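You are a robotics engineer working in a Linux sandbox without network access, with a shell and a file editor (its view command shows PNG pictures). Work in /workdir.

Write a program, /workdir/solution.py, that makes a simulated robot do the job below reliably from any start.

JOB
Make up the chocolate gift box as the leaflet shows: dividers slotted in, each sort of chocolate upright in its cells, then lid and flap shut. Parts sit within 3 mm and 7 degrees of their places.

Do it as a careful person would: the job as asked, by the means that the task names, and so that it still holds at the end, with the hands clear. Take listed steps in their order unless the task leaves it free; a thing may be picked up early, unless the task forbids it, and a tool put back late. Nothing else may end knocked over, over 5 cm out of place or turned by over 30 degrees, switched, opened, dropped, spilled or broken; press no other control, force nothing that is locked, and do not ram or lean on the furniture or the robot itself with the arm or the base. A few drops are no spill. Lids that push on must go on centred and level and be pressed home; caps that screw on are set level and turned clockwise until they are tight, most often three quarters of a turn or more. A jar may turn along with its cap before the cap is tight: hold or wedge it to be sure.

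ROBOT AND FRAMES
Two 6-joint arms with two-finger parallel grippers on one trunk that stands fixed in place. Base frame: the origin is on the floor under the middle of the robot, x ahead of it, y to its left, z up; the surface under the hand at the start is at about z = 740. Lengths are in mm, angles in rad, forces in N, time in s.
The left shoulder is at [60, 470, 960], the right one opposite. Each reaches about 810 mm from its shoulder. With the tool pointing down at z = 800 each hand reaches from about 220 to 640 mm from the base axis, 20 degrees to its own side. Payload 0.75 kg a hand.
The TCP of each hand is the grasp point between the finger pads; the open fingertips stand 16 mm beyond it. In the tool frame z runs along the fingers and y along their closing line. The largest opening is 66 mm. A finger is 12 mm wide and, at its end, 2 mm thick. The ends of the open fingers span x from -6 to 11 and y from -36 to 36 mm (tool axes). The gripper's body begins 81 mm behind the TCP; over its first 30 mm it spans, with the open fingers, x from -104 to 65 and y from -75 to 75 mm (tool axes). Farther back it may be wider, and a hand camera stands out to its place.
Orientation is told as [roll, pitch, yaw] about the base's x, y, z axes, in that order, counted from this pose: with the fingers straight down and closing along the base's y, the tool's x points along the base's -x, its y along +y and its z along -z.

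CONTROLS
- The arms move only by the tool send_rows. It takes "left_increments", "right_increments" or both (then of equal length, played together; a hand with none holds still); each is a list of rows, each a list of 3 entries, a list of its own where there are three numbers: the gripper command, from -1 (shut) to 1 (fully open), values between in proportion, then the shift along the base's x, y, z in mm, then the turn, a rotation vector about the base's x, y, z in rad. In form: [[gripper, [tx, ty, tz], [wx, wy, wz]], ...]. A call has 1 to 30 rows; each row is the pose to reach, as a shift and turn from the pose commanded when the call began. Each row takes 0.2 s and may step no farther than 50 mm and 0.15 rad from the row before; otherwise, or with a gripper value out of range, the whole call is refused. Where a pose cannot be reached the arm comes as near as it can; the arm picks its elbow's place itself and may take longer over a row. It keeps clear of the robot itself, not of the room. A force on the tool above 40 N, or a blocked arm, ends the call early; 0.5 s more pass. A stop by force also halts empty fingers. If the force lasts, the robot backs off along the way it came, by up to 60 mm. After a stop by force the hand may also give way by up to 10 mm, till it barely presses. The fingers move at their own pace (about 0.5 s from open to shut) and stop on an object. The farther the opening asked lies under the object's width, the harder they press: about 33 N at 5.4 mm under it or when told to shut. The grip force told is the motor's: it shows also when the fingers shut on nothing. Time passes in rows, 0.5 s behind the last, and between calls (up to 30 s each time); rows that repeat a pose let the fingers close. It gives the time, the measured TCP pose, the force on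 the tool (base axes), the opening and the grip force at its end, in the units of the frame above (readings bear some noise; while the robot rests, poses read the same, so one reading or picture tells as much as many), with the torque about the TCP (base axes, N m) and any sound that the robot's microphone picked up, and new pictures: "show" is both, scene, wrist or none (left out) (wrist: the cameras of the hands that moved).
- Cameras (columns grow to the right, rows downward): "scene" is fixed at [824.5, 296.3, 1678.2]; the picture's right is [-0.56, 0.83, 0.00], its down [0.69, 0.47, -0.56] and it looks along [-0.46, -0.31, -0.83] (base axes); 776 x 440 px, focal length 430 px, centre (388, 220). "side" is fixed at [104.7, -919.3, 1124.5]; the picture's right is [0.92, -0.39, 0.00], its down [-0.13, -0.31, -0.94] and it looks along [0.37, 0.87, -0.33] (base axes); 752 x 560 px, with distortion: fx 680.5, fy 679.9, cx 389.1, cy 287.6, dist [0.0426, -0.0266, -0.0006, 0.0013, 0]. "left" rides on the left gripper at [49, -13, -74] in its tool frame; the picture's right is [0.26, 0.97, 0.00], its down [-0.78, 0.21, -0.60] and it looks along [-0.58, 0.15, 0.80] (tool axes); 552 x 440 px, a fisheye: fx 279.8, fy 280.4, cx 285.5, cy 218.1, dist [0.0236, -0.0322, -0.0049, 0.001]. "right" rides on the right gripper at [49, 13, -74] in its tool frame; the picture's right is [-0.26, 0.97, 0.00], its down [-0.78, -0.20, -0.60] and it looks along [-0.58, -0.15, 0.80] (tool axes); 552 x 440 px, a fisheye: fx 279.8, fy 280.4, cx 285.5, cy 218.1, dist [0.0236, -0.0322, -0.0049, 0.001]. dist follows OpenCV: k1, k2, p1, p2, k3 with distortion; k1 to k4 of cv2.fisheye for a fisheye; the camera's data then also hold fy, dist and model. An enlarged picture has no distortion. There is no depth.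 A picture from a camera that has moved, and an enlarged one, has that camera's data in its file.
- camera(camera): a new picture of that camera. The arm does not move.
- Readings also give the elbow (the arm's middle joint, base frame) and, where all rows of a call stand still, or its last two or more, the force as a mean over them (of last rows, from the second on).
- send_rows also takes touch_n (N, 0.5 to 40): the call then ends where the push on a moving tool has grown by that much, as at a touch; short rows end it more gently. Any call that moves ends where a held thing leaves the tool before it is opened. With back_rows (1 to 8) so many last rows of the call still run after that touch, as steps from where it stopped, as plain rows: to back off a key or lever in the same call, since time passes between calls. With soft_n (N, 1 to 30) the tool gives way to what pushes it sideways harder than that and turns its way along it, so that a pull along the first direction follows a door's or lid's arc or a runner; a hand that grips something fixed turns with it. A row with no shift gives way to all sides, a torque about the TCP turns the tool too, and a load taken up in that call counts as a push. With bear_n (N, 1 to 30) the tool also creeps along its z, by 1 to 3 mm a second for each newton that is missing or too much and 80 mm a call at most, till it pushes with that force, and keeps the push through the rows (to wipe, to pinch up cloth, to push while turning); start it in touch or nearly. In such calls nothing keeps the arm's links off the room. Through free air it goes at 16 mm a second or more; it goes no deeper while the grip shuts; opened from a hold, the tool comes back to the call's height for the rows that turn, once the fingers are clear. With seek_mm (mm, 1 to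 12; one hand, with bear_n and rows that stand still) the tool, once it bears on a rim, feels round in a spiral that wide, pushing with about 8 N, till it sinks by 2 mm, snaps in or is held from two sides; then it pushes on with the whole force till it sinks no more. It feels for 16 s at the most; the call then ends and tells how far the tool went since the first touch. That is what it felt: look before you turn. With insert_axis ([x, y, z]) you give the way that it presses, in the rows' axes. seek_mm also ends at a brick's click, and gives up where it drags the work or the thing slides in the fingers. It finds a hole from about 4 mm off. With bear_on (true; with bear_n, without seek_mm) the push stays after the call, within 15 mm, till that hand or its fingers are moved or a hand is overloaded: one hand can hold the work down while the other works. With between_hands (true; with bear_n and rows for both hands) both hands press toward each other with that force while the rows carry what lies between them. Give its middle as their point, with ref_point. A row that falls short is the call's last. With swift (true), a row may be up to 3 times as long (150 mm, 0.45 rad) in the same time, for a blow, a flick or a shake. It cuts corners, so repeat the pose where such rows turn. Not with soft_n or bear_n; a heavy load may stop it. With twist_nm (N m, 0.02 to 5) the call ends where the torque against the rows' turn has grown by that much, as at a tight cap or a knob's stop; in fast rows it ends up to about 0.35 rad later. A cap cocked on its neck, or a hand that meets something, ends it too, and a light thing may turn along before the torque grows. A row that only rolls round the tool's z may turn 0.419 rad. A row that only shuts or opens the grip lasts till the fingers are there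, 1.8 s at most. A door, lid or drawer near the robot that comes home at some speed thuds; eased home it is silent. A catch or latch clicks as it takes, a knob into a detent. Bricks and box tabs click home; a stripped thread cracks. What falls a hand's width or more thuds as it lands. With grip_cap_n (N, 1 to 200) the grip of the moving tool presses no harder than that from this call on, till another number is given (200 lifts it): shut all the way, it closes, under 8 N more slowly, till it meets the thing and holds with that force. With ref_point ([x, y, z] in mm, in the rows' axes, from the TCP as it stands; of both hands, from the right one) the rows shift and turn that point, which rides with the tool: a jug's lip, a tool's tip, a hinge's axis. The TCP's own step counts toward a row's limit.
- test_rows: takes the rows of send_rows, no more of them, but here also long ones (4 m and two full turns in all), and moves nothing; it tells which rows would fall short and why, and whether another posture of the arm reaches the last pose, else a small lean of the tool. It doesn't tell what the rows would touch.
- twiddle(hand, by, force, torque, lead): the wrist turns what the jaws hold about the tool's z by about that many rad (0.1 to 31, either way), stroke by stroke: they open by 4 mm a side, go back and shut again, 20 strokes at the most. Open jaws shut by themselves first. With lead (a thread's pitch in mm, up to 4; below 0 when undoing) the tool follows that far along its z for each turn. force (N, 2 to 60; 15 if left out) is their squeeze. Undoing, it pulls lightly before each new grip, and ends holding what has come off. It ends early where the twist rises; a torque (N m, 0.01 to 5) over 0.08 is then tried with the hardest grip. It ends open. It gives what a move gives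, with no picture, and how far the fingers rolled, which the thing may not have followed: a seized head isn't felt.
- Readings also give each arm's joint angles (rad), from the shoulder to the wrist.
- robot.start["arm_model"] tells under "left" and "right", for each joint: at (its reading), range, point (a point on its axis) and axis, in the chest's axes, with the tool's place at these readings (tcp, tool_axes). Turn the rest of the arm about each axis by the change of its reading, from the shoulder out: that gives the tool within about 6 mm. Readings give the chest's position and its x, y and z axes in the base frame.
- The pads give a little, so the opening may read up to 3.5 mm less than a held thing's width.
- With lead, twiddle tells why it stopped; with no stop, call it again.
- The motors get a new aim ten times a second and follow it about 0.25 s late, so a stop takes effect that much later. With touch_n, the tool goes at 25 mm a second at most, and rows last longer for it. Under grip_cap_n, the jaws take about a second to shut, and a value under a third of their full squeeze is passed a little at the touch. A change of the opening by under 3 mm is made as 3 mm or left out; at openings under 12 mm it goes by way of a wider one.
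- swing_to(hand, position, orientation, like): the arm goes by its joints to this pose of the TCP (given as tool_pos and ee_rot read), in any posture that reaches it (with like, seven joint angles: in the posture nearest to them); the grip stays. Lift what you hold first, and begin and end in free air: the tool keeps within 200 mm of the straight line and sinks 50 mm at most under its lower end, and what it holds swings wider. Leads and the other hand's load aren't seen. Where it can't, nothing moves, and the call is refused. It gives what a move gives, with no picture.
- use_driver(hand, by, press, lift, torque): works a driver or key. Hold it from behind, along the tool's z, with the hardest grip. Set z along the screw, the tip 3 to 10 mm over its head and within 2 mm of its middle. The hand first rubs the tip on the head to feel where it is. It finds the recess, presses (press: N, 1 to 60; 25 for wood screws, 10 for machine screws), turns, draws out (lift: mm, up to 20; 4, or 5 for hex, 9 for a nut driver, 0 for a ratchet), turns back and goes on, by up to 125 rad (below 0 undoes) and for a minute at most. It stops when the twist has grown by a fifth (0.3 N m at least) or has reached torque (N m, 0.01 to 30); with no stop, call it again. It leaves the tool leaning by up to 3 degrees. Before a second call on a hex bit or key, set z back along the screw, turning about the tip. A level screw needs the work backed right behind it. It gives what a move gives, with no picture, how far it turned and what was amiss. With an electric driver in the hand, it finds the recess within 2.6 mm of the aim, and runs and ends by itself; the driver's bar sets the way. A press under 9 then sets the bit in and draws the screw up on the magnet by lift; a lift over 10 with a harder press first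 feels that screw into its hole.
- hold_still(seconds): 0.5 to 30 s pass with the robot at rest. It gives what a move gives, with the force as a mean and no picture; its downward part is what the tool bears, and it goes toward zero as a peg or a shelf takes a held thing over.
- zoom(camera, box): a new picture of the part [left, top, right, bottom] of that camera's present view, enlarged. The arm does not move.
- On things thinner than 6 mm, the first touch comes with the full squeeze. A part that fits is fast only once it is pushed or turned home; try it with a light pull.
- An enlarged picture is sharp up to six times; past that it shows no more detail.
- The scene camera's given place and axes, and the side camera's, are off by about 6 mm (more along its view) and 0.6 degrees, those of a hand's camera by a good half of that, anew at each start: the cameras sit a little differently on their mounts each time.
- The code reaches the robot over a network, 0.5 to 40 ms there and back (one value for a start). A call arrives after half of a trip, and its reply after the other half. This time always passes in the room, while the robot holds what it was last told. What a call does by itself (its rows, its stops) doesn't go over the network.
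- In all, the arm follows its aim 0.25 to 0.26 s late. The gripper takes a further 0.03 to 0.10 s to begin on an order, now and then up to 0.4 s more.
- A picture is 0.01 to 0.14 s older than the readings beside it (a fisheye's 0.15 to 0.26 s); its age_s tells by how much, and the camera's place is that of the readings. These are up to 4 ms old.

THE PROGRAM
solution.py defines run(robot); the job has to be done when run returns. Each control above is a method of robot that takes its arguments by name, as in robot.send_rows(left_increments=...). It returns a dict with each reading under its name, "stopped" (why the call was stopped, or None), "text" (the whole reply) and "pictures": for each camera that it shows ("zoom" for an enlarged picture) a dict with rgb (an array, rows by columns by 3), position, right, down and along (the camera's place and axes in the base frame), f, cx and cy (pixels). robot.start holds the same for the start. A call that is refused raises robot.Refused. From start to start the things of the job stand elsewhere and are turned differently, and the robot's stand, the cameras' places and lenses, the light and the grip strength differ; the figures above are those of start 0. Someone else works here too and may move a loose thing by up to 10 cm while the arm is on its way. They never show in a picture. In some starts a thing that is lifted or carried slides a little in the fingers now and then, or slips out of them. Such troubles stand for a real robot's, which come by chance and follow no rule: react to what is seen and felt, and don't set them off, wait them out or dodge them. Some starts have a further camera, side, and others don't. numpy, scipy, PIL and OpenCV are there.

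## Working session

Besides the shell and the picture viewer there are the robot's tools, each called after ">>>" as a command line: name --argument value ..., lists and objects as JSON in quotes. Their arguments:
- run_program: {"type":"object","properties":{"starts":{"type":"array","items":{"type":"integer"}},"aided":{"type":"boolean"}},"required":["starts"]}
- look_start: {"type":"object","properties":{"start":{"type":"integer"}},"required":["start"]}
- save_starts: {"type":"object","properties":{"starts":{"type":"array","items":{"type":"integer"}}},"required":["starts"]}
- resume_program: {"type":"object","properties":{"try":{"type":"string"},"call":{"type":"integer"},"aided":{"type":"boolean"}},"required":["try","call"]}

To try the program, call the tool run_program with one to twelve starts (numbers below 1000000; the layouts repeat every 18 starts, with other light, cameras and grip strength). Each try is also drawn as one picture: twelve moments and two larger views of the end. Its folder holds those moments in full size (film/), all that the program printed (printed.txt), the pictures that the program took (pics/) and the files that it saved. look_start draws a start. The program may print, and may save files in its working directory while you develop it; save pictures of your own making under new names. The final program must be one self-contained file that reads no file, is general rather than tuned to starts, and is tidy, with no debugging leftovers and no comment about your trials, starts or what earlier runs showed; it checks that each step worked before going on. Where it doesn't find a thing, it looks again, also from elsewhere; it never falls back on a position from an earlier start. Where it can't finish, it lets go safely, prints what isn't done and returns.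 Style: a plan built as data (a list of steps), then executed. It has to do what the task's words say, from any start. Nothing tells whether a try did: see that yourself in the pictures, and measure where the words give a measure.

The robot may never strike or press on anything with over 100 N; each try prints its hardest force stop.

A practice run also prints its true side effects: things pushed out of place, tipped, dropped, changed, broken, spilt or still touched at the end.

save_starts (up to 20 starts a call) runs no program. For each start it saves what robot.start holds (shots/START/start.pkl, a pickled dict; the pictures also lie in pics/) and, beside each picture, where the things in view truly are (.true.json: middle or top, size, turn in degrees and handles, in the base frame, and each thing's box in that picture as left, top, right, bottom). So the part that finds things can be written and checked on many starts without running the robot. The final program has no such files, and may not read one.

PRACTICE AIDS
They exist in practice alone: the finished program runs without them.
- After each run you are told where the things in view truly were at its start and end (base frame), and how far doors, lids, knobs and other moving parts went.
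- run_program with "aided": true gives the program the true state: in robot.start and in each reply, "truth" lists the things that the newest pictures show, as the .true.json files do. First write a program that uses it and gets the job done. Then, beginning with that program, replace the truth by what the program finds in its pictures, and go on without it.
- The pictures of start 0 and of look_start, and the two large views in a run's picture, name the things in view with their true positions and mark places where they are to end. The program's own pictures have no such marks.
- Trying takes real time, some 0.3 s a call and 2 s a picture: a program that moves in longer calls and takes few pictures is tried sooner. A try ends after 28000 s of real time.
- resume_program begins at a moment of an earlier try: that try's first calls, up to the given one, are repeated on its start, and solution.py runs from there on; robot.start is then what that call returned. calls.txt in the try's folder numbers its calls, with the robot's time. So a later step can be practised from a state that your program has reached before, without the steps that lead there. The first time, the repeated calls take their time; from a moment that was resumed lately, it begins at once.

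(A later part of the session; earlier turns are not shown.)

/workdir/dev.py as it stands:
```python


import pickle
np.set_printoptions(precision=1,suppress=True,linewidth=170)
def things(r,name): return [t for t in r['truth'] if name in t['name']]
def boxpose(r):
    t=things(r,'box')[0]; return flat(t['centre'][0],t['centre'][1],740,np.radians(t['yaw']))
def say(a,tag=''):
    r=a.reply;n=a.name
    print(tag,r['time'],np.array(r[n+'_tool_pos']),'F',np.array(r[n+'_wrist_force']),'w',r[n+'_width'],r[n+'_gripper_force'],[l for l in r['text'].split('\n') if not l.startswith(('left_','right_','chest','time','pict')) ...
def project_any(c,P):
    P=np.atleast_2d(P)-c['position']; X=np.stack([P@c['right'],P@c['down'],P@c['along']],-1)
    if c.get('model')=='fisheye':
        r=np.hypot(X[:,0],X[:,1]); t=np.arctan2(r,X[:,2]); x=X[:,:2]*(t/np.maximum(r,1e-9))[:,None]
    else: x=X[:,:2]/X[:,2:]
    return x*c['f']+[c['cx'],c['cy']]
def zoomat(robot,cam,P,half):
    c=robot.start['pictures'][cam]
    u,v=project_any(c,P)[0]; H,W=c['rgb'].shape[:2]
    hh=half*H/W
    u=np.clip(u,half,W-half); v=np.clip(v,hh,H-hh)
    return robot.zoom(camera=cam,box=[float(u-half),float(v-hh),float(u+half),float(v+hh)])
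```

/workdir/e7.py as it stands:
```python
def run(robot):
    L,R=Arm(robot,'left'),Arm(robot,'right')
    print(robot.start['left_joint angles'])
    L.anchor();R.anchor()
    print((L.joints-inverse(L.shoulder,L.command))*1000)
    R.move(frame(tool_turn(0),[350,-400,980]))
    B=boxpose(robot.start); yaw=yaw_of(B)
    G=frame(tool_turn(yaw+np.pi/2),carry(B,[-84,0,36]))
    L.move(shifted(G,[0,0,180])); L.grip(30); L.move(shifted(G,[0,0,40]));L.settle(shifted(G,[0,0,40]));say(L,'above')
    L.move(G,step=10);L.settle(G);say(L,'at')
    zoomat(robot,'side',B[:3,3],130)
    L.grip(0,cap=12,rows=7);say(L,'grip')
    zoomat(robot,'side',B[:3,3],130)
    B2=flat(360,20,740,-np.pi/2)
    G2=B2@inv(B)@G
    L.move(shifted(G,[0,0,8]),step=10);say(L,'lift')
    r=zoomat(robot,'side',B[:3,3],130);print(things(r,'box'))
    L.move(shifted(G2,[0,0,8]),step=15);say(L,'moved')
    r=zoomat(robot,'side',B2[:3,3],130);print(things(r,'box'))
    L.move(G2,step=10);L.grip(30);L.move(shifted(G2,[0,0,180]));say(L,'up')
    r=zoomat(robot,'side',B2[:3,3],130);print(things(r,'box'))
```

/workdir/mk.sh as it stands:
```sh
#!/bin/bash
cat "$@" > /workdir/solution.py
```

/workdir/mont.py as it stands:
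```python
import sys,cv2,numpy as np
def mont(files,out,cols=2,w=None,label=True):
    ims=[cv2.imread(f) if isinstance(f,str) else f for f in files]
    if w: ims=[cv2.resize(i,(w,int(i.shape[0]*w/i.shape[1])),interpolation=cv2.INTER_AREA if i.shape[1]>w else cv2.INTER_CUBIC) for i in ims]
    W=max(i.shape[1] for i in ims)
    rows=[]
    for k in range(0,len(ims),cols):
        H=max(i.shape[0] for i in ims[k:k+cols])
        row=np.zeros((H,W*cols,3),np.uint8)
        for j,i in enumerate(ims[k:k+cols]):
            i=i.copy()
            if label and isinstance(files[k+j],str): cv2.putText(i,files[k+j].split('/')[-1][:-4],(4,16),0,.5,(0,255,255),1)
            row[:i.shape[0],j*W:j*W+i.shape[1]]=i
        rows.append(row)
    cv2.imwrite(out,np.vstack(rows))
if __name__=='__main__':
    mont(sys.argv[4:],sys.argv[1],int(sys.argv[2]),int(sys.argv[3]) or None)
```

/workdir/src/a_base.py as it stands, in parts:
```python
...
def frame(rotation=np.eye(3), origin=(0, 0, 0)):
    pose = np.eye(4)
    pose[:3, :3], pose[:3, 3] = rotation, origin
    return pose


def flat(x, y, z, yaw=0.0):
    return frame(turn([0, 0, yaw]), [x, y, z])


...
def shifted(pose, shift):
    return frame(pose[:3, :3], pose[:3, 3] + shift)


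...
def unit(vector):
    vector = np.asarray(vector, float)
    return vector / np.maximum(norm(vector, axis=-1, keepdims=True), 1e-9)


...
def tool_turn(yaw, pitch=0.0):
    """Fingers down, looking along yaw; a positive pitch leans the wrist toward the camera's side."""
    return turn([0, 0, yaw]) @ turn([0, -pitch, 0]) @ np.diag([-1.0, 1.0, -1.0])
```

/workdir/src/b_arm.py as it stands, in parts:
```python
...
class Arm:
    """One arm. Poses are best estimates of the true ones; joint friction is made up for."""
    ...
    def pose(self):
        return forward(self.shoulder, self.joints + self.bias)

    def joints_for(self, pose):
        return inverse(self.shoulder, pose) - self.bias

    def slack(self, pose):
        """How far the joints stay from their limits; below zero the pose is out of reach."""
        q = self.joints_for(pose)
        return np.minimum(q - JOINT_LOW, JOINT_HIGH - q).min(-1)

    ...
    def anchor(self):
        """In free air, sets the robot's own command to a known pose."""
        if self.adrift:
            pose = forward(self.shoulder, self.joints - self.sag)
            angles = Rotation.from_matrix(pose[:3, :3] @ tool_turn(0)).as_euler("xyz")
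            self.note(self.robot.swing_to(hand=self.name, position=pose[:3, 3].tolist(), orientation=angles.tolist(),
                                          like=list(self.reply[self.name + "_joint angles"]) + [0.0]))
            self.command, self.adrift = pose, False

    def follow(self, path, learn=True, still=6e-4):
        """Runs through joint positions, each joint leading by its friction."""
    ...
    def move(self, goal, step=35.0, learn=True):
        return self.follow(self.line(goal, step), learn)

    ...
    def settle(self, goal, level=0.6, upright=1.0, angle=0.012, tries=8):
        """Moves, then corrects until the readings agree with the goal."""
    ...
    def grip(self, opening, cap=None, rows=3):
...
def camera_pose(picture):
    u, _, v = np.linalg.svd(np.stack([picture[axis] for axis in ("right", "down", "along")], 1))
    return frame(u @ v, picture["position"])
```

>>> run_program --starts '[0]' --aided true

```text
start 0: the program crashed; ended at 0 s after 1 calls; force stops 0; side effects: none; picture: runs/012_start0/film.png
truly, at the start (base frame, mm): chocolate gift box middle [475.0, 34.0, 757.0], turned -80.0 degrees; long divider middle [532.0, 323.0, 766.0], turned -93.0 degrees; long divider middle [491.0, 326.0, 766.0], turned -93.0 degrees; short divider middle [449.0, 328.0, 766.0], turned -93.0 degrees; short divider middle [407.0, 330.0, 766.0], turned -93.0 degrees; short divider middle [365.0, 332.0, 766.0], turned -93.0 degrees; foiled chocolate middle [636.0, -387.0, 753.0], turned -88.0 degrees; star chocolate middle [476.0, -288.0, 767.0], turned 47.0 degrees; nut chocolate middle [491.0, -343.0, 767.0], turned 0.0 degrees; star chocolate middle [287.0, -111.0, 752.0], turned 23.0 degrees; nut chocolate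 middle [426.0, -252.0, 767.0], turned -105.0 degrees; foiled chocolate middle [310.0, -347.0, 753.0], turned 58.0 degrees; foiled chocolate middle [296.0, -467.0, 753.0], turned 146.0 degrees; nut chocolate middle [575.0, -321.0, 752.0], turned 78.0 degrees; star chocolate middle [382.0, -315.0, 767.0], turned 129.0 degrees; nut chocolate middle [278.0, -242.0, 752.0], turned -123.0 degrees
truly, at the end (base frame, mm): chocolate gift box middle [475.0, 34.0, 757.0], turned -80.0 degrees; long divider middle [532.0, 323.0, 766.0], turned -93.0 degrees; long divider middle [491.0, 326.0, 766.0], turned -93.0 degrees; short divider middle [449.0, 328.0, 766.0], turned -93.0 degrees; short divider middle [407.0, 330.0, 766.0], turned -93.0 degrees; short divider middle [365.0, 332.0, 766.0], turned -93.0 degrees; foiled chocolate middle [636.0, -387.0, 753.0], turned -88.0 degrees; star chocolate middle [476.0, -288.0, 767.0], turned 47.0 degrees; nut chocolate middle [491.0, -343.0, 767.0], turned 0.0 degrees; star chocolate middle [287.0, -111.0, 752.0], turned 23.0 degrees; nut chocolate middle [426.0, -252.0, 767.0], turned -105.0 degrees; foiled chocolate middle [310.0, -347.0, 753.0], turned 58.0 degrees; foiled chocolate middle [296.0, -467.0, 753.0], turned 146.0 degrees; nut chocolate middle [575.0, -321.0, 752.0], turned 78.0 degrees; star chocolate middle [382.0, -315.0, 767.0], turned 129.0 degrees; nut chocolate middle [278.0, -242.0, 752.0], turned -123.0 degrees
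[1.073, 0.422, 0.0, 0.953, 0.0, 1.791, 1.068]
Traceback (most recent call last):
  File "solution.py", line 288, in run
    L.anchor();R.anchor()
    ~~~~~~~~^^
  File "solution.py", line 183, in anchor
    self.note(self.robot.swing_to(hand=self.name, position=pose[:3, 3].tolist(), orientation=angles.tolist(),
              ~~~~~~~~~~~~~~~~~~~^^^^^^^^^^^^^^^^^^^^^^^^^^^^^^^^^^^^^^^^^^^^^^^^^^^^^^^^^^^^^^^^^^^^^^^^^^^^
Refused: like must be a list of 7 entries
```

```bash
cd /workdir && sed -i 's/like=list(self.reply\[self.name + "_joint angles"\]) + \[0.0\]))/like=list(self.reply[self.name + "_joint angles"])))/' src/b_arm.py && ./mk.sh src/a_base.py src/b_arm.py dev.py e7.py
```

```text
(no output)
```

>>> run_program --starts '[0]' --aided true

```text
start 0: the program ran to its end; ended at 22 s after 23 calls; force stops 0; side effects: none; picture: runs/013_start0/film.png
truly, at the start (base frame, mm): chocolate gift box middle [475.0, 34.0, 757.0], turned -80.0 degrees; long divider middle [532.0, 323.0, 766.0], turned -93.0 degrees; long divider middle [491.0, 326.0, 766.0], turned -93.0 degrees; short divider middle [449.0, 328.0, 766.0], turned -93.0 degrees; short divider middle [407.0, 330.0, 766.0], turned -93.0 degrees; short divider middle [365.0, 332.0, 766.0], turned -93.0 degrees; foiled chocolate middle [636.0, -387.0, 753.0], turned -88.0 degrees; star chocolate middle [476.0, -288.0, 767.0], turned 47.0 degrees; nut chocolate middle [491.0, -343.0, 767.0], turned 0.0 degrees; star chocolate middle [287.0, -111.0, 752.0], turned 23.0 degrees; nut chocolate middle [426.0, -252.0, 767.0], turned -105.0 degrees; foiled chocolate middle [310.0, -347.0, 753.0], turned 58.0 degrees; foiled chocolate middle [296.0, -467.0, 753.0], turned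 146.0 degrees; nut chocolate middle [575.0, -321.0, 752.0], turned 78.0 degrees; star chocolate middle [382.0, -315.0, 767.0], turned 129.0 degrees; nut chocolate middle [278.0, -242.0, 752.0], turned -123.0 degrees
truly, at the end (base frame, mm): chocolate gift box middle [363.0, 25.0, 757.0], turned -89.0 degrees; long divider middle [532.0, 323.0, 766.0], turned -93.0 degrees; long divider middle [491.0, 326.0, 766.0], turned -93.0 degrees; short divider middle [449.0, 328.0, 766.0], turned -93.0 degrees; short divider middle [407.0, 330.0, 766.0], turned -93.0 degrees; short divider middle [365.0, 332.0, 766.0], turned -93.0 degrees; foiled chocolate middle [636.0, -387.0, 753.0], turned -88.0 degrees; star chocolate middle [476.0, -288.0, 767.0], turned 47.0 degrees; nut chocolate middle [491.0, -343.0, 767.0], turned 0.0 degrees; star chocolate middle [287.0, -111.0, 752.0], turned 23.0 degrees; nut chocolate middle [426.0, -252.0, 767.0], turned -105.0 degrees; foiled chocolate middle [310.0, -347.0, 753.0], turned 58.0 degrees; foiled chocolate middle [296.0, -467.0, 753.0], turned 146.0 degrees; nut chocolate middle [575.0, -321.0, 752.0], turned 78.0 degrees; star chocolate middle [382.0, -315.0, 767.0], turned 129.0 degrees; nut chocolate middle [278.0, -242.0, 752.0], turned -123.0 degrees
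[1.073, 0.422, 0.0, 0.953, 0.0, 1.791, 1.068]
[ 0.2 14.2  7.4 -0.6 -2.7 -1. ]
above 10.2 [460.6 117.  815.7] F [-4.9  4.  -2.5] w 30.1 0.0 ["left joints allow a turn about the tool's z of: [3.84, -2.094]"]
at 13.1 [460.4 116.4 775.9] F [-6.4  6.5  2.9] w 30.1 0.0 ["left joints allow a turn about the tool's z of: [3.84, -2.094]"]
grip 15.1 [459.7 117.2 776.2] F [ 0.5 -0.3 -0.2] w 6.7 14.8 ["left joints allow a turn about the tool's z of: [3.84, -2.094]"]
lift 15.8 [459.9 117.7 781.1] F [ 0.7  0.3 -5.1] w 6.7 15.2 ["left joints allow a turn about the tool's z of: [3.84, -2.094]"]
[{'name': 'chocolate gift box', 'centre': [474.0, 40.0, 760.0], 'size': [174.0, 133.0, 35.0], 'yaw': -80.0, 'tilt': 2, 'foot_top_z': [740.0, 780.0]}]
moved 17.9 [359.2 103.5 786.2] F [ 6.9 -8.1 -4.9] w 6.7 14.9 ["left joints allow a turn about the tool's z of: [3.84, -2.094]"]
[{'name': 'chocolate gift box', 'centre': [360.0, 26.0, 763.0], 'size': [174.0, 133.0, 35.0], 'yaw': -90.0, 'tilt': 3, 'foot_top_z': [740.0, 785.0]}]
up 22.1 [359.  104.8 957.5] F [ 0.1  0.5 -5.1] w 29.5 0.0 ["left joints allow a turn about the tool's z of: [3.84, -2.094]"]
[{'name': 'chocolate gift box', 'centre': [363.0, 25.0, 757.0], 'size': [174.0, 133.0, 35.0], 'yaw': -89.0, 'tilt': 0, 'foot_top_z': [740.0, 775.0]}]
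```

```bash
cd /workdir && ls runs/013_start0/pics && python3 mont.py v/a.png 3 600 runs/013_start0/pics/*zoom*.png
```

```text
000_left.json
000_left.png
000_right.json
000_right.png
000_scene.json
000_scene.png
000_side.json
000_side.png
015_zoom.json
015_zoom.png
017_zoom.json
017_zoom.png
019_zoom.json
019_zoom.png
022_zoom.json
022_zoom.png
026_zoom.json
026_zoom.png
```

View /workdir/v/a.png

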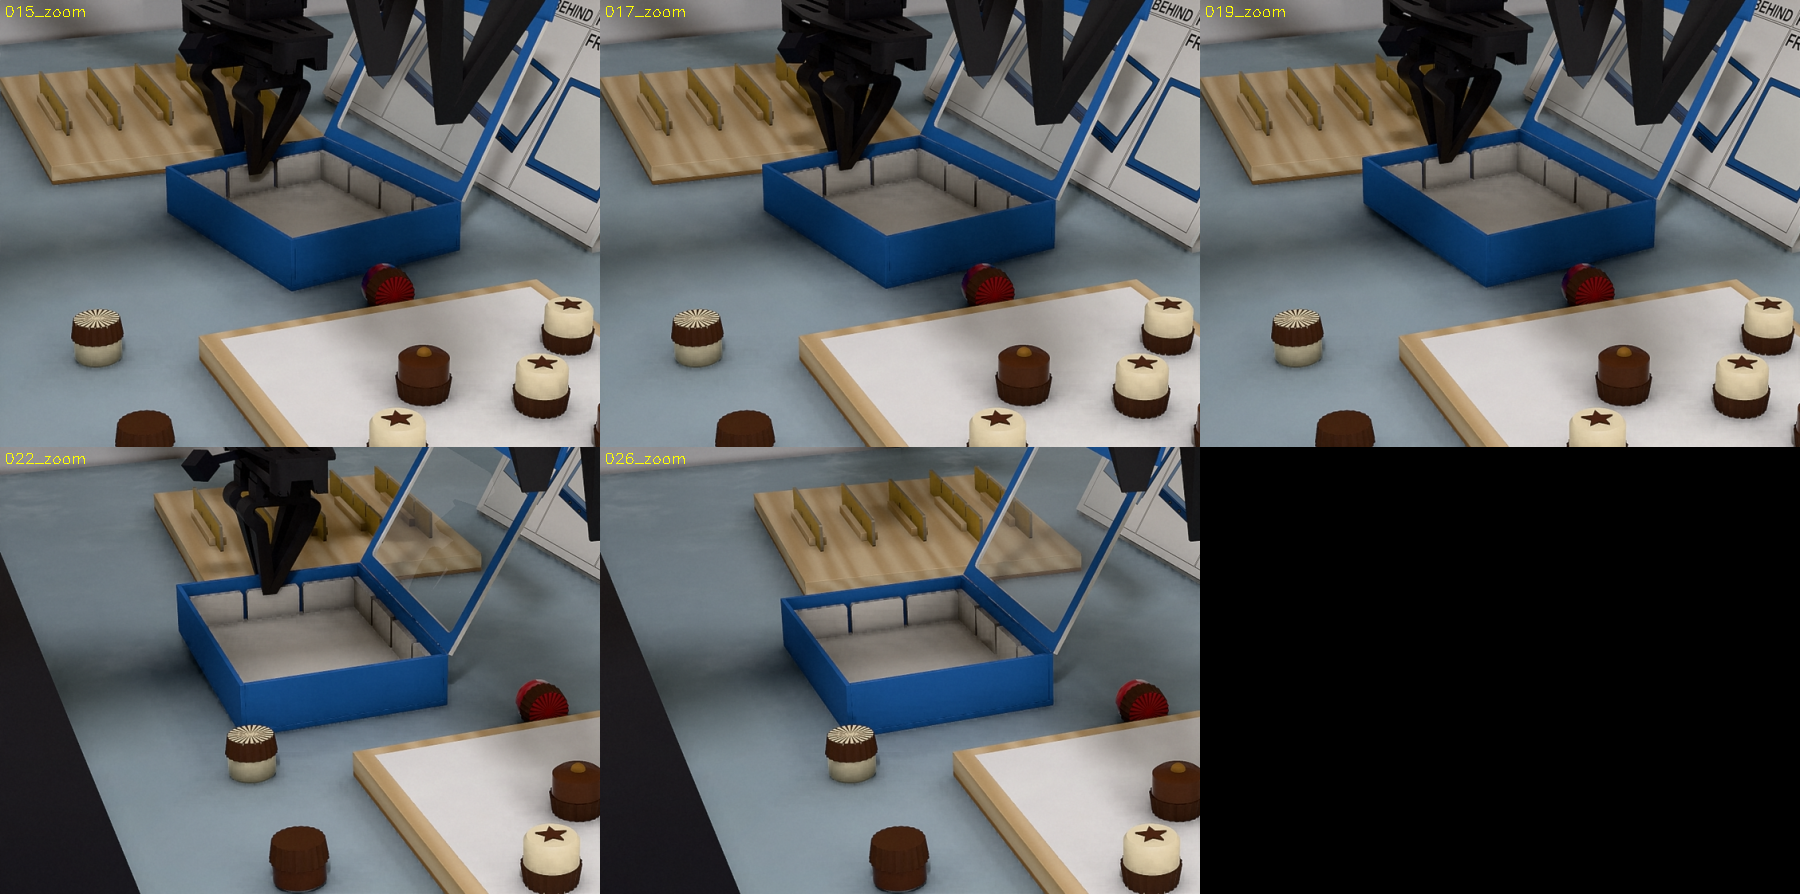

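```bash
cd /workdir && tail -3 runs/013_start0/calls.txt | cut -c1-200; cat > e8.py <<'E'
def aim(z,xhint):
    z=unit(z); y=unit(np.cross(z,xhint)); return np.stack([np.cross(y,z),y,z],1)
def run(robot):
    L,R=Arm(robot,'left'),Arm(robot,'right')
    L.anchor();R.anchor()
    R.move(frame(tool_turn(0),[250,-400,980]))
    B=flat(363,25,740,np.radians(-89))
    L.grip(0,cap=200)
    def P(a,r=112,x=-68,lean=None):
        a=np.radians(a)
        tip=np.array([x,66.5-r*np.cos(a),35+r*np.sin(a)])
        z=unit([1,0,-0.55 if lean is None else -lean])
        Rr=aim(z,[0,0,1])
        return B@frame(Rr,tip-16*z)
    print([L.slack(P(a)) for a in (135,100,60,30,10)])
    L.move(shifted(P(135,x=-150),[0,0,30]));say(L,'pre')
    L.move(P(135));say(L,'behind')
    zoomat(robot,'side',B[:3,3]+[40,0,70],150)
    prev=135
    for a in (105,85,60,40,20):
        path=np.array([L.joints_for(P(b)) for b in np.linspace(prev,a,5)[1:]]);prev=a
        L.follow(path,learn=False);say(L,a)
        zoomat(robot,'side',B[:3,3]+[40,0,70],150)
    L.move(shifted(L.pose,[0,60,100]));say(L,'away')
    zoomat(robot,'side',B[:3,3]+[40,0,70],150)
E
./mk.sh src/a_base.py src/b_arm.py dev.py e8.py
```

```text
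21 20.2 s send_rows
22 22.1 s send_rows
23 22.1 s zoom
```

>>> resume_program --try "013_start0" --call 26 --aided true

```text
refused: call: 1 to 23 in that try
```

>>> resume_program --try "013_start0" --call 23 --aided true

```text
start 0: the program crashed; ended at 22 s after 0 calls; force stops 0; side effects: none; picture: runs/014_start0/film.png
truly, at the start (base frame, mm): chocolate gift box middle [475.0, 34.0, 757.0], turned -80.0 degrees; long divider middle [532.0, 323.0, 766.0], turned -93.0 degrees; long divider middle [491.0, 326.0, 766.0], turned -93.0 degrees; short divider middle [449.0, 328.0, 766.0], turned -93.0 degrees; short divider middle [407.0, 330.0, 766.0], turned -93.0 degrees; short divider middle [365.0, 332.0, 766.0], turned -93.0 degrees; foiled chocolate middle [636.0, -387.0, 753.0], turned -88.0 degrees; star chocolate middle [476.0, -288.0, 767.0], turned 47.0 degrees; nut chocolate middle [491.0, -343.0, 767.0], turned 0.0 degrees; star chocolate middle [287.0, -111.0, 752.0], turned 23.0 degrees; nut chocolate middle [426.0, -252.0, 767.0], turned -105.0 degrees; foiled chocolate middle [310.0, -347.0, 753.0], turned 58.0 degrees; foiled chocolate middle [296.0, -467.0, 753.0], turned 146.0 degrees; nut chocolate middle [575.0, -321.0, 752.0], turned 78.0 degrees; star chocolate middle [382.0, -315.0, 767.0], turned 129.0 degrees; nut chocolate middle [278.0, -242.0, 752.0], turned -123.0 degrees
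truly, at the end (base frame, mm): chocolate gift box middle [363.0, 25.0, 757.0], turned -89.0 degrees; long divider middle [532.0, 323.0, 766.0], turned -93.0 degrees; long divider middle [491.0, 326.0, 766.0], turned -93.0 degrees; short divider middle [449.0, 328.0, 766.0], turned -93.0 degrees; short divider middle [407.0, 330.0, 766.0], turned -93.0 degrees; short divider middle [365.0, 332.0, 766.0], turned -93.0 degrees; foiled chocolate middle [636.0, -387.0, 753.0], turned -88.0 degrees; star chocolate middle [476.0, -288.0, 767.0], turned 47.0 degrees; nut chocolate middle [491.0, -343.0, 767.0], turned 0.0 degrees; star chocolate middle [287.0, -111.0, 752.0], turned 23.0 degrees; nut chocolate middle [426.0, -252.0, 767.0], turned -105.0 degrees; foiled chocolate middle [310.0, -347.0, 753.0], turned 58.0 degrees; foiled chocolate middle [296.0, -467.0, 753.0], turned 146.0 degrees; nut chocolate middle [575.0, -321.0, 752.0], turned 78.0 degrees; star chocolate middle [382.0, -315.0, 767.0], turned 129.0 degrees; nut chocolate middle [278.0, -242.0, 752.0], turned -123.0 degrees
Traceback (most recent call last):
  File "solution.py", line 288, in run
    L,R=Arm(robot,'left'),Arm(robot,'right')
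        ~~~^^^^^^^^^^^^^^
  File "solution.py", line 140, in __init__
    self.lens = inv(self.read) @ camera_pose(robot.start["pictures"][name])   # camera in the tool
                                             ~~~~~~~~~~~~~~~~~~~~~~~^^^^^^
KeyError: 'left'
```

```bash
cd /workdir && python3 - <<'E'
s=open('src/b_arm.py').read()
s=s.replace('''        self.lens = inv(self.read) @ camera_pose(robot.start["pictures"][name])   # camera in the tool
''','''        self.lens = None                                        # the camera in the tool
''')
open('src/b_arm.py','w').write(s)
s=open('dev.py').read()
s=s.replace("    c=robot.start['pictures'][cam]\n","    if cam not in CAMS: CAMS[cam]=robot.start['pictures'].get(cam) or robot.camera(camera=cam)['pictures'][cam]\n    c=CAMS[cam]\n").replace("def zoomat","CAMS={}\ndef zoomat")
open('dev.py','w').write(s)
E
./mk.sh src/a_base.py src/b_arm.py dev.py e8.py
```

```text
(no output)
```

>>> resume_program --try "013_start0" --call 23 --aided true

```text
start 0: the program ran to its end; ended at 42 s after 21 calls; force stops 0; side effects: none; picture: runs/015_start0/film.png
truly, at the start (base frame, mm): chocolate gift box middle [475.0, 34.0, 757.0], turned -80.0 degrees; long divider middle [532.0, 323.0, 766.0], turned -93.0 degrees; long divider middle [491.0, 326.0, 766.0], turned -93.0 degrees; short divider middle [449.0, 328.0, 766.0], turned -93.0 degrees; short divider middle [407.0, 330.0, 766.0], turned -93.0 degrees; short divider middle [365.0, 332.0, 766.0], turned -93.0 degrees; foiled chocolate middle [636.0, -387.0, 753.0], turned -88.0 degrees; star chocolate middle [476.0, -288.0, 767.0], turned 47.0 degrees; nut chocolate middle [491.0, -343.0, 767.0], turned 0.0 degrees; star chocolate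 middle [287.0, -111.0, 752.0], turned 23.0 degrees; nut chocolate middle [426.0, -252.0, 767.0], turned -105.0 degrees; foiled chocolate middle [310.0, -347.0, 753.0], turned 58.0 degrees; foiled chocolate middle [296.0, -467.0, 753.0], turned 146.0 degrees; nut chocolate middle [575.0, -321.0, 752.0], turned 78.0 degrees; star chocolate middle [382.0, -315.0, 767.0], turned 129.0 degrees; nut chocolate middle [278.0, -242.0, 752.0], turned -123.0 degrees
truly, at the end (base frame, mm): chocolate gift box middle [359.0, 16.0, 757.0], turned -88.0 degrees; long divider middle [532.0, 323.0, 766.0], turned -93.0 degrees; long divider middle [491.0, 326.0, 766.0], turned -93.0 degrees; short divider middle [449.0, 328.0, 766.0], turned -93.0 degrees; short divider middle [407.0, 330.0, 766.0], turned -93.0 degrees; short divider middle [365.0, 332.0, 766.0], turned -93.0 degrees; foiled chocolate middle [636.0, -387.0, 753.0], turned -88.0 degrees; star chocolate middle [476.0, -288.0, 767.0], turned 47.0 degrees; nut chocolate middle [491.0, -343.0, 767.0], turned 0.0 degrees; star chocolate middle [287.0, -111.0, 752.0], turned 23.0 degrees; nut chocolate middle [426.0, -252.0, 767.0], turned -105.0 degrees; foiled chocolate middle [310.0, -347.0, 753.0], turned 58.0 degrees; foiled chocolate middle [296.0, -467.0, 753.0], turned 146.0 degrees; nut chocolate middle [575.0, -321.0, 752.0], turned 78.0 degrees; star chocolate middle [382.0, -315.0, 767.0], turned 129.0 degrees; nut chocolate middle [278.0, -242.0, 752.0], turned -123.0 degrees
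[np.float64(0.4563548601222356), np.float64(0.5520883198500082), np.float64(0.3384912537678886), np.float64(0.10843910533625456), np.float64(-0.01895906234682254)]
pre 31.1 [506.4 192.7 887.7] F [-8.7  2.4  2.4] w 0.2 0.1 ["left joints allow a turn about the tool's z of: [4.014, -1.92]"]
behind 32.4 [504.  109.  859.3] F [-9.6  4.2  3.2] w 0.2 0.0 ["left joints allow a turn about the tool's z of: [4.014, -1.92]"]
105 34.0 [458.9 108.3 889.7] F [ 9.4 -4.4 -4.8] w 0.2 0.1 ["left joints allow a turn about the tool's z of: [4.014, -1.92]"]
85 35.5 [420.8 108.6 894.7] F [ 9.4 -2.8 -4.2] w 0.2 0.0 ["left joints allow a turn about the tool's z of: [4.014, -2.094]"]
60 37.0 [375.8 106.1 882.5] F [ 6.8 -3.  -3.5] w 0.2 0.0 ["left joints allow a turn about the tool's z of: [3.84, -2.269]"]
40 38.6 [345.7 105.9 858.5] F [ 2.3 -1.7  3.1] w 0.2 0.2 ["left joints allow a turn about the tool's z of: [3.665, -2.443]", 'heard: thud']
20 40.1 [325.4 105.  824. ] F [ 1.6 -0.9  3.2] w 0.2 0.1 ["left joints allow a turn about the tool's z of: [3.491, -2.618]"]
away 41.6 [327.5 165.2 928. ] F [ 5.2 -4.3 -3.7] w 0.2 0.1 ["left joints allow a turn about the tool's z of: [3.84, -2.094]"]
```

```bash
cd /workdir && python3 mont.py v/a.png 4 450 runs/015_start0/pics/*zoom*.png
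```

```text
(no output)
```

View /workdir/v/a.png

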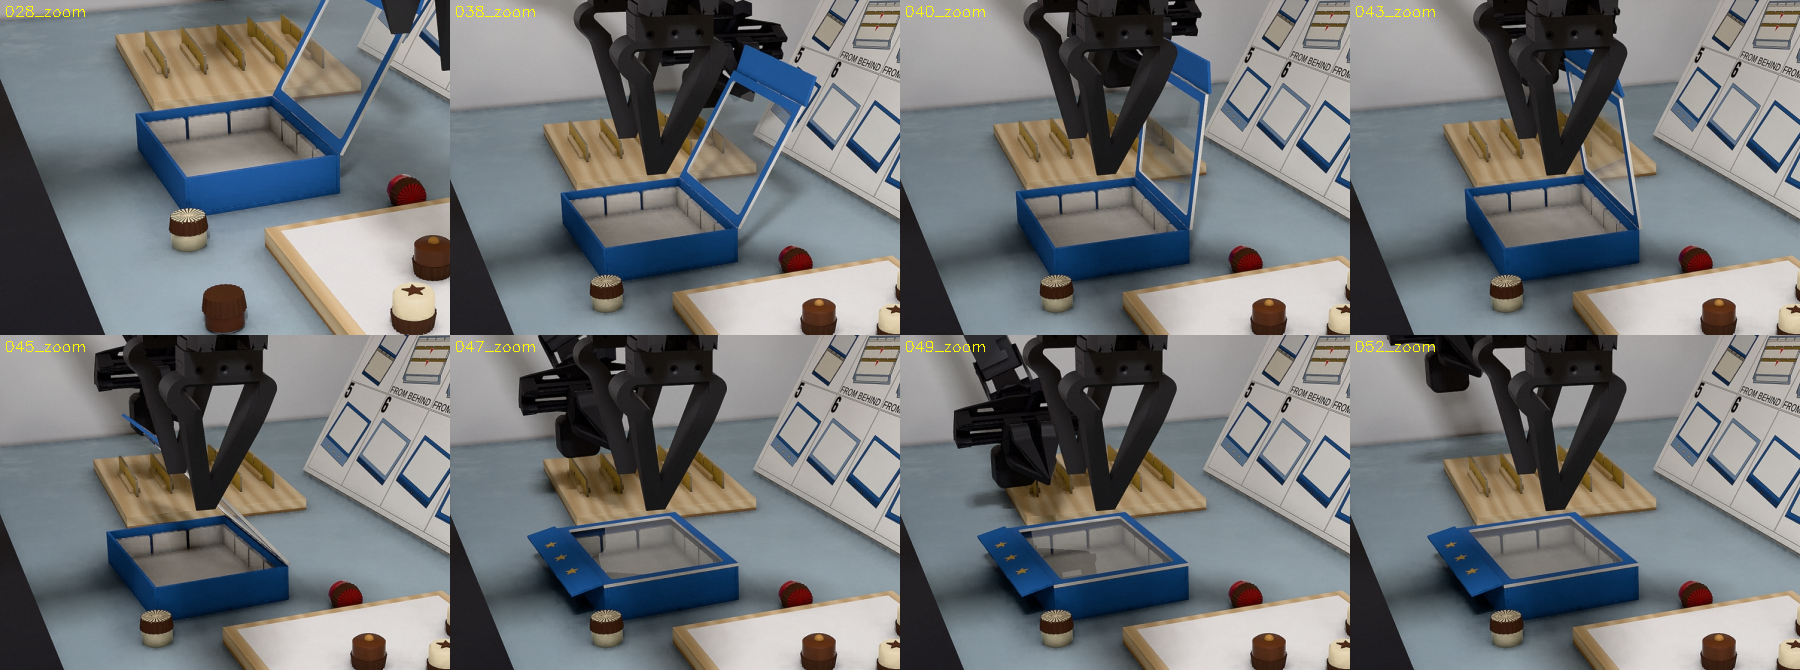

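```bash
cd /workdir && tail -2 runs/015_start0/calls.txt; cat > e9.py <<'E'
def aim(z,xhint):
    z=unit(z); y=unit(np.cross(z,xhint)); return np.stack([np.cross(y,z),y,z],1)
def run(robot):
    L,R=Arm(robot,'left'),Arm(robot,'right')
    L.opening=0
    L.anchor();R.anchor()
    R.move(frame(tool_turn(0),[400,-520,980]))
    B=flat(359,16,740,np.radians(-88))
    def P(y,z,x=-20):
        Rr=aim([0,0.15,-1],[1,0,0])
        return shifted(B@frame(Rr,np.array([x,y,z])-16*Rr[:,2]),[-1,-5,0])
    L.move(P(-88,120));L.settle(P(-88,50));say(L,'above')
    C=B[:3,3]+[-60,0,30]
    zoomat(robot,'side',C,90)
    for y,z in ((-86,30),(-82,20),(-77,12),(-73,12),(-70,12),(-67,12),(-85,14),(-85,100)):
        L.move(P(y,z),step=6);say(L,(y,z))
        r=zoomat(robot,'side',C,90);print(things(r,'box')[0]['centre'])
E
./mk.sh src/a_base.py src/b_arm.py dev.py e9.py
```

```text
43 41.6 s send_rows
44 41.6 s zoom
```

>>> resume_program --try "015_start0" --call 44 --aided true

```text
start 0: the program ran to its end; ended at 66 s after 28 calls; force stops 0; side effects: none; picture: runs/016_start0/film.png
truly, at the start (base frame, mm): chocolate gift box middle [475.0, 34.0, 757.0], turned -80.0 degrees; long divider middle [532.0, 323.0, 766.0], turned -93.0 degrees; long divider middle [491.0, 326.0, 766.0], turned -93.0 degrees; short divider middle [449.0, 328.0, 766.0], turned -93.0 degrees; short divider middle [407.0, 330.0, 766.0], turned -93.0 degrees; short divider middle [365.0, 332.0, 766.0], turned -93.0 degrees; foiled chocolate middle [636.0, -387.0, 753.0], turned -88.0 degrees; star chocolate middle [476.0, -288.0, 767.0], turned 47.0 degrees; nut chocolate middle [491.0, -343.0, 767.0], turned 0.0 degrees; star chocolate middle [287.0, -111.0,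 752.0], turned 23.0 degrees; nut chocolate middle [426.0, -252.0, 767.0], turned -105.0 degrees; foiled chocolate middle [310.0, -347.0, 753.0], turned 58.0 degrees; foiled chocolate middle [296.0, -467.0, 753.0], turned 146.0 degrees; nut chocolate middle [575.0, -321.0, 752.0], turned 78.0 degrees; star chocolate middle [382.0, -315.0, 767.0], turned 129.0 degrees; nut chocolate middle [278.0, -242.0, 752.0], turned -123.0 degrees
truly, at the end (base frame, mm): chocolate gift box middle [374.0, 16.0, 757.0], turned -89.0 degrees; long divider middle [532.0, 323.0, 766.0], turned -93.0 degrees; long divider middle [491.0, 326.0, 766.0], turned -93.0 degrees; short divider middle [449.0, 328.0, 766.0], turned -93.0 degrees; short divider middle [407.0, 330.0, 766.0], turned -93.0 degrees; short divider middle [365.0, 332.0, 766.0], turned -93.0 degrees; foiled chocolate middle [636.0, -387.0, 753.0], turned -88.0 degrees; star chocolate middle [476.0, -288.0, 767.0], turned 47.0 degrees; nut chocolate middle [491.0, -343.0, 767.0], turned 0.0 degrees; star chocolate middle [287.0, -111.0, 752.0], turned 23.0 degrees; nut chocolate middle [426.0, -252.0, 767.0], turned -105.0 degrees; foiled chocolate middle [310.0, -347.0, 753.0], turned 58.0 degrees; foiled chocolate middle [296.0, -467.0, 753.0], turned 146.0 degrees; nut chocolate middle [575.0, -321.0, 752.0], turned 78.0 degrees; star chocolate middle [382.0, -315.0, 767.0], turned 129.0 degrees; nut chocolate middle [278.0, -242.0, 752.0], turned -123.0 degrees
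above 54.0 [267.   27.4 806.3] F [ 2.1 -4.8 -0.6] w 0.2 0.0 ["left joints allow a turn about the tool's z of: [5.934, -0.175]"]
(-86, 30) 55.6 [268.4  28.8 785.2] F [-1.8  2.5  2.1] w 0.2 0.2 ["left joints allow a turn about the tool's z of: [5.934, -0.175]"]
[359.0, 16.0, 757.0]
(-82, 20) 56.7 [274.7  26.7 777.4] F [-5.   8.8  2.5] w 0.2 0.1 ["left joints allow a turn about the tool's z of: [5.934, -0.175]"]
[359.0, 16.0, 757.0]
(-77, 12) 57.8 [275.9  25.8 768.2] F [-5.2  8.1  2.7] w 0.0 0.1 ["left joints allow a turn about the tool's z of: [5.934, -0.175]", 'heard: click']
[362.0, 16.0, 757.0]
(-73, 12) 59.0 [281.4  28.  767.8] F [-4.4  7.9  4.1] w 0.0 0.1 ["left joints allow a turn about the tool's z of: [5.934, -0.175]"]
[367.0, 16.0, 757.0]
(-70, 12) 59.7 [284.1  28.9 768.2] F [-4.   7.6  1.9] w 0.0 0.0 ["left joints allow a turn about the tool's z of: [5.934, -0.175]"]
[370.0, 16.0, 757.0]
(-67, 12) 60.4 [287.9  29.6 767.8] F [-6.   9.3  2.9] w 0.0 0.1 ["left joints allow a turn about the tool's z of: [5.934, -0.175]"]
[374.0, 16.0, 757.0]
(-85, 14) 62.0 [272.2  28.2 768.3] F [ 4.1 -8.9 -3.7] w 0.2 0.0 ["left joints allow a turn about the tool's z of: [5.934, -0.175]"]
[374.0, 16.0, 757.0]
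(-85, 100) 65.7 [271.7  29.7 855.7] F [-0.5  0.5 -4.6] w 0.2 0.0 ["left joints allow a turn about the tool's z of: [5.76, -0.175]"]
[374.0, 16.0, 757.0]
```

```bash
cd /workdir && python3 mont.py v/a.png 3 560 $(ls runs/016_start0/pics/*zoom*.png | tail -9)
```

```text
(no output)
```

View /workdir/v/a.png

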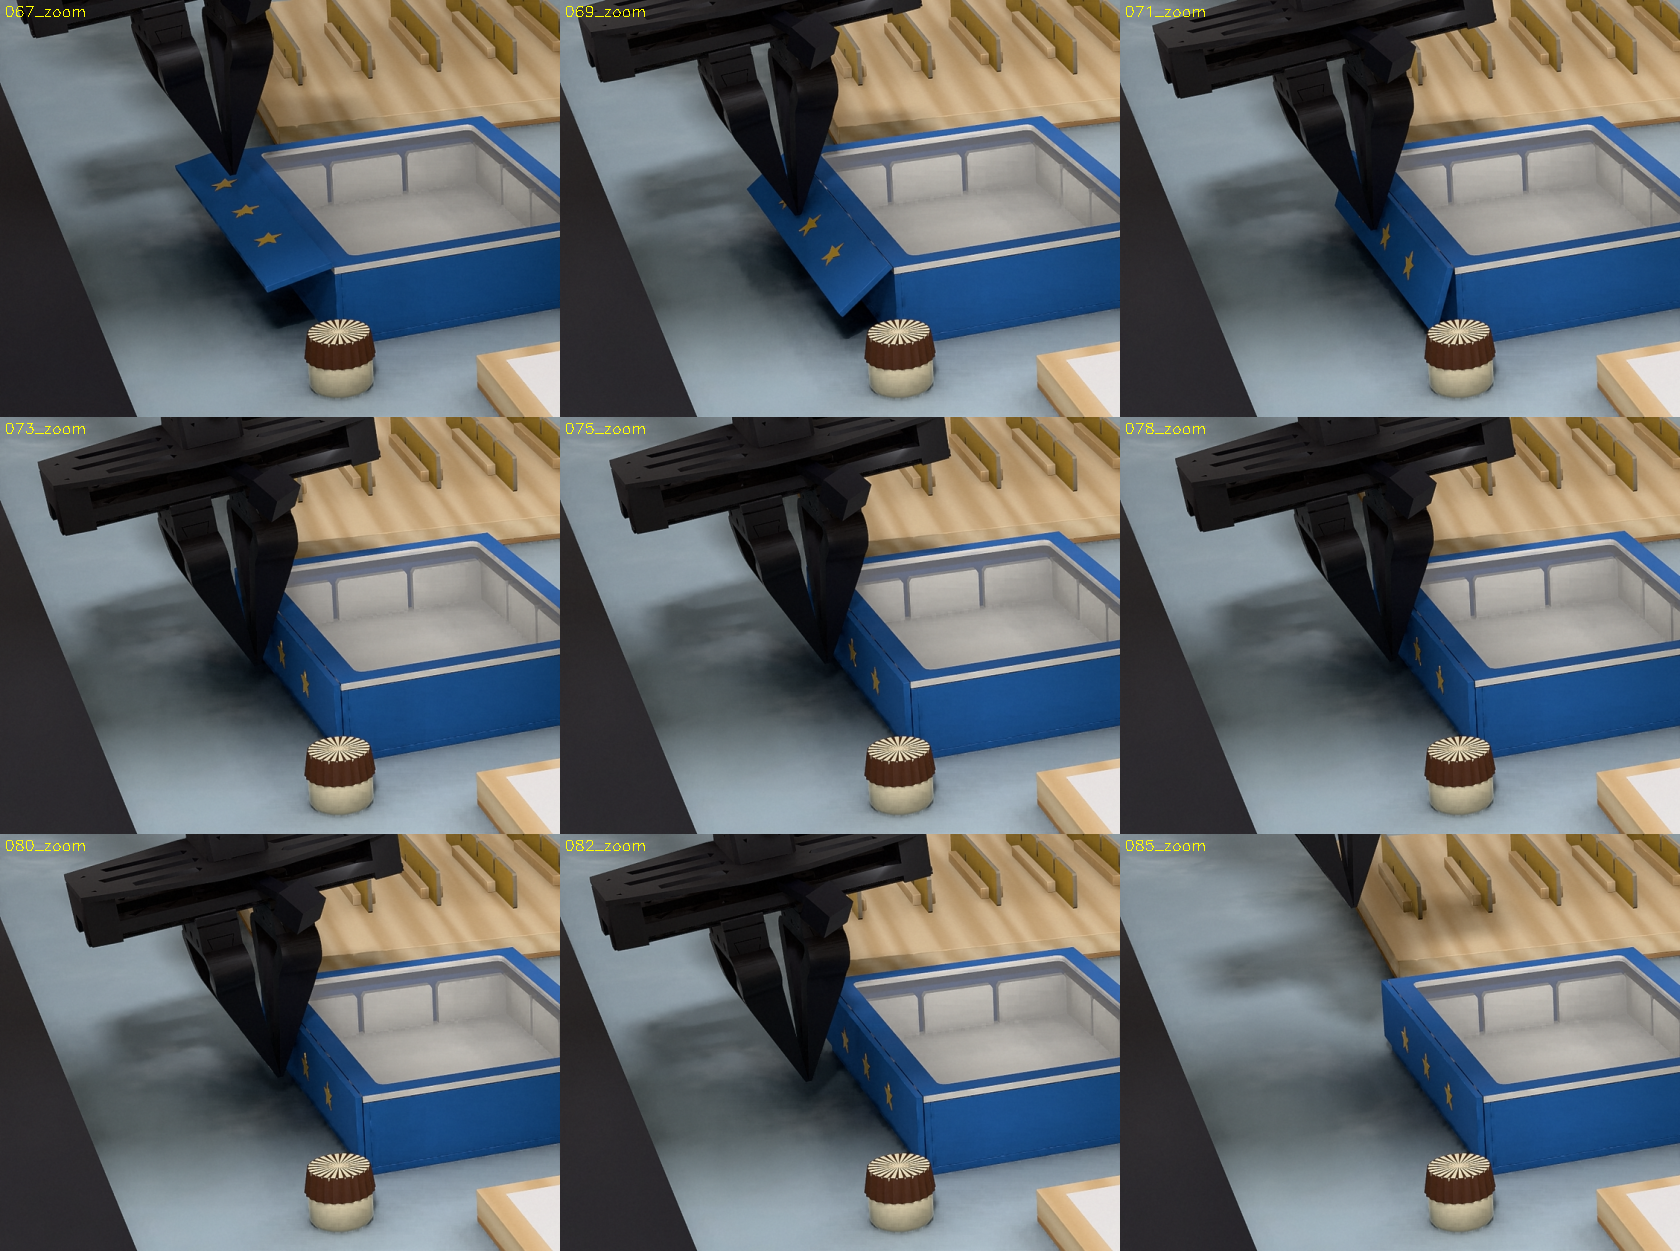

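```bash
cd /workdir
cat > e10.py <<'E'
def run(robot):
    L,R=Arm(robot,'left'),Arm(robot,'right')
    L.anchor();R.anchor()
    D=[]
    seen={}
    def shot(a,tag,box=(60,0,500,400)):
        r=robot.zoom(camera=a.name,box=list(box)); c=r['pictures']['zoom']
        for t in r['truth']: seen[(t['name'],tuple(t['centre']))]=t
        D.append(dict(hand=a.name,tag=tag,read=a.read,joints=a.joints,width=a.width,pic=c,truth=r['truth']))
        return c
    for t in robot.start['truth']: seen[(t['name'],tuple(t['centre']))]=t
    def go(a,G):
        p=a.pose
        if p[2,3]<950: a.move(frame(p[:3,:3],[p[0,3],p[1,3],950]),learn=False)
        a.move(frame(G[:3,:3],[G[0,3],G[1,3],max(950,G[2,3])]),learn=False); a.move(G)
    go(L,frame(tool_turn(0,-.3),[380,330,980])); c=shot(L,'survey')
    print(c['f'],c['cx'],c['cy'],c['rgb'].shape)
    for w in (66,30): L.grip(w); shot(L,'finger',(130,120,430,300))
    L.grip(66)
    go(R,frame(tool_turn(0,-.3),[380,-300,980])); shot(R,'survey')
    go(R,frame(tool_turn(0.8,-.3),[380,-120,980])); shot(R,'survey')
    go(L,frame(tool_turn(-0.8,-.3),[380,200,980])); shot(L,'survey')
    go(L,frame(tool_turn(0,-.3),[300,400,980]))
    go(R,frame(tool_turn(0,0),[430,-280,900]))
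    for w in (66,30,10): R.grip(w); shot(R,'finger',(130,120,430,300))
    R.grip(56)
    B=boxpose(robot.start)
    for k,t in enumerate([t for t in seen.values() if t['name'].endswith('chocolate')]):
        p=np.array(t['centre'],float)
        if norm(p[:2]-B[:2,3])<190: continue
        az=np.arctan2(*(p-R.shoulder)[1::-1])
        for pitch in ([0.2,0,-.2,-.4,-.55][k%3:]):
            Rr=tool_turn(az,pitch); G=frame(Rr,p-Rr[:,2]*55)
            if R.slack(G)>.1 and R.slack(shifted(G,[0,0,50]))>0.05: break
        else: continue
        R.move(shifted(R.pose,[0,0,max(0,850-R.pose[2,3])]),learn=False);R.move(shifted(G,[0,0,40]),learn=False);R.move(G)
        shot(R,('choc',t))
    pickle.dump(dict(D=D,things=list(seen.values()),start={k:v for k,v in robot.start.items()}),open('log.pkl','wb'))
E
./mk.sh src/a_base.py src/b_arm.py dev.py e10.py
```

```text
(no output)
```

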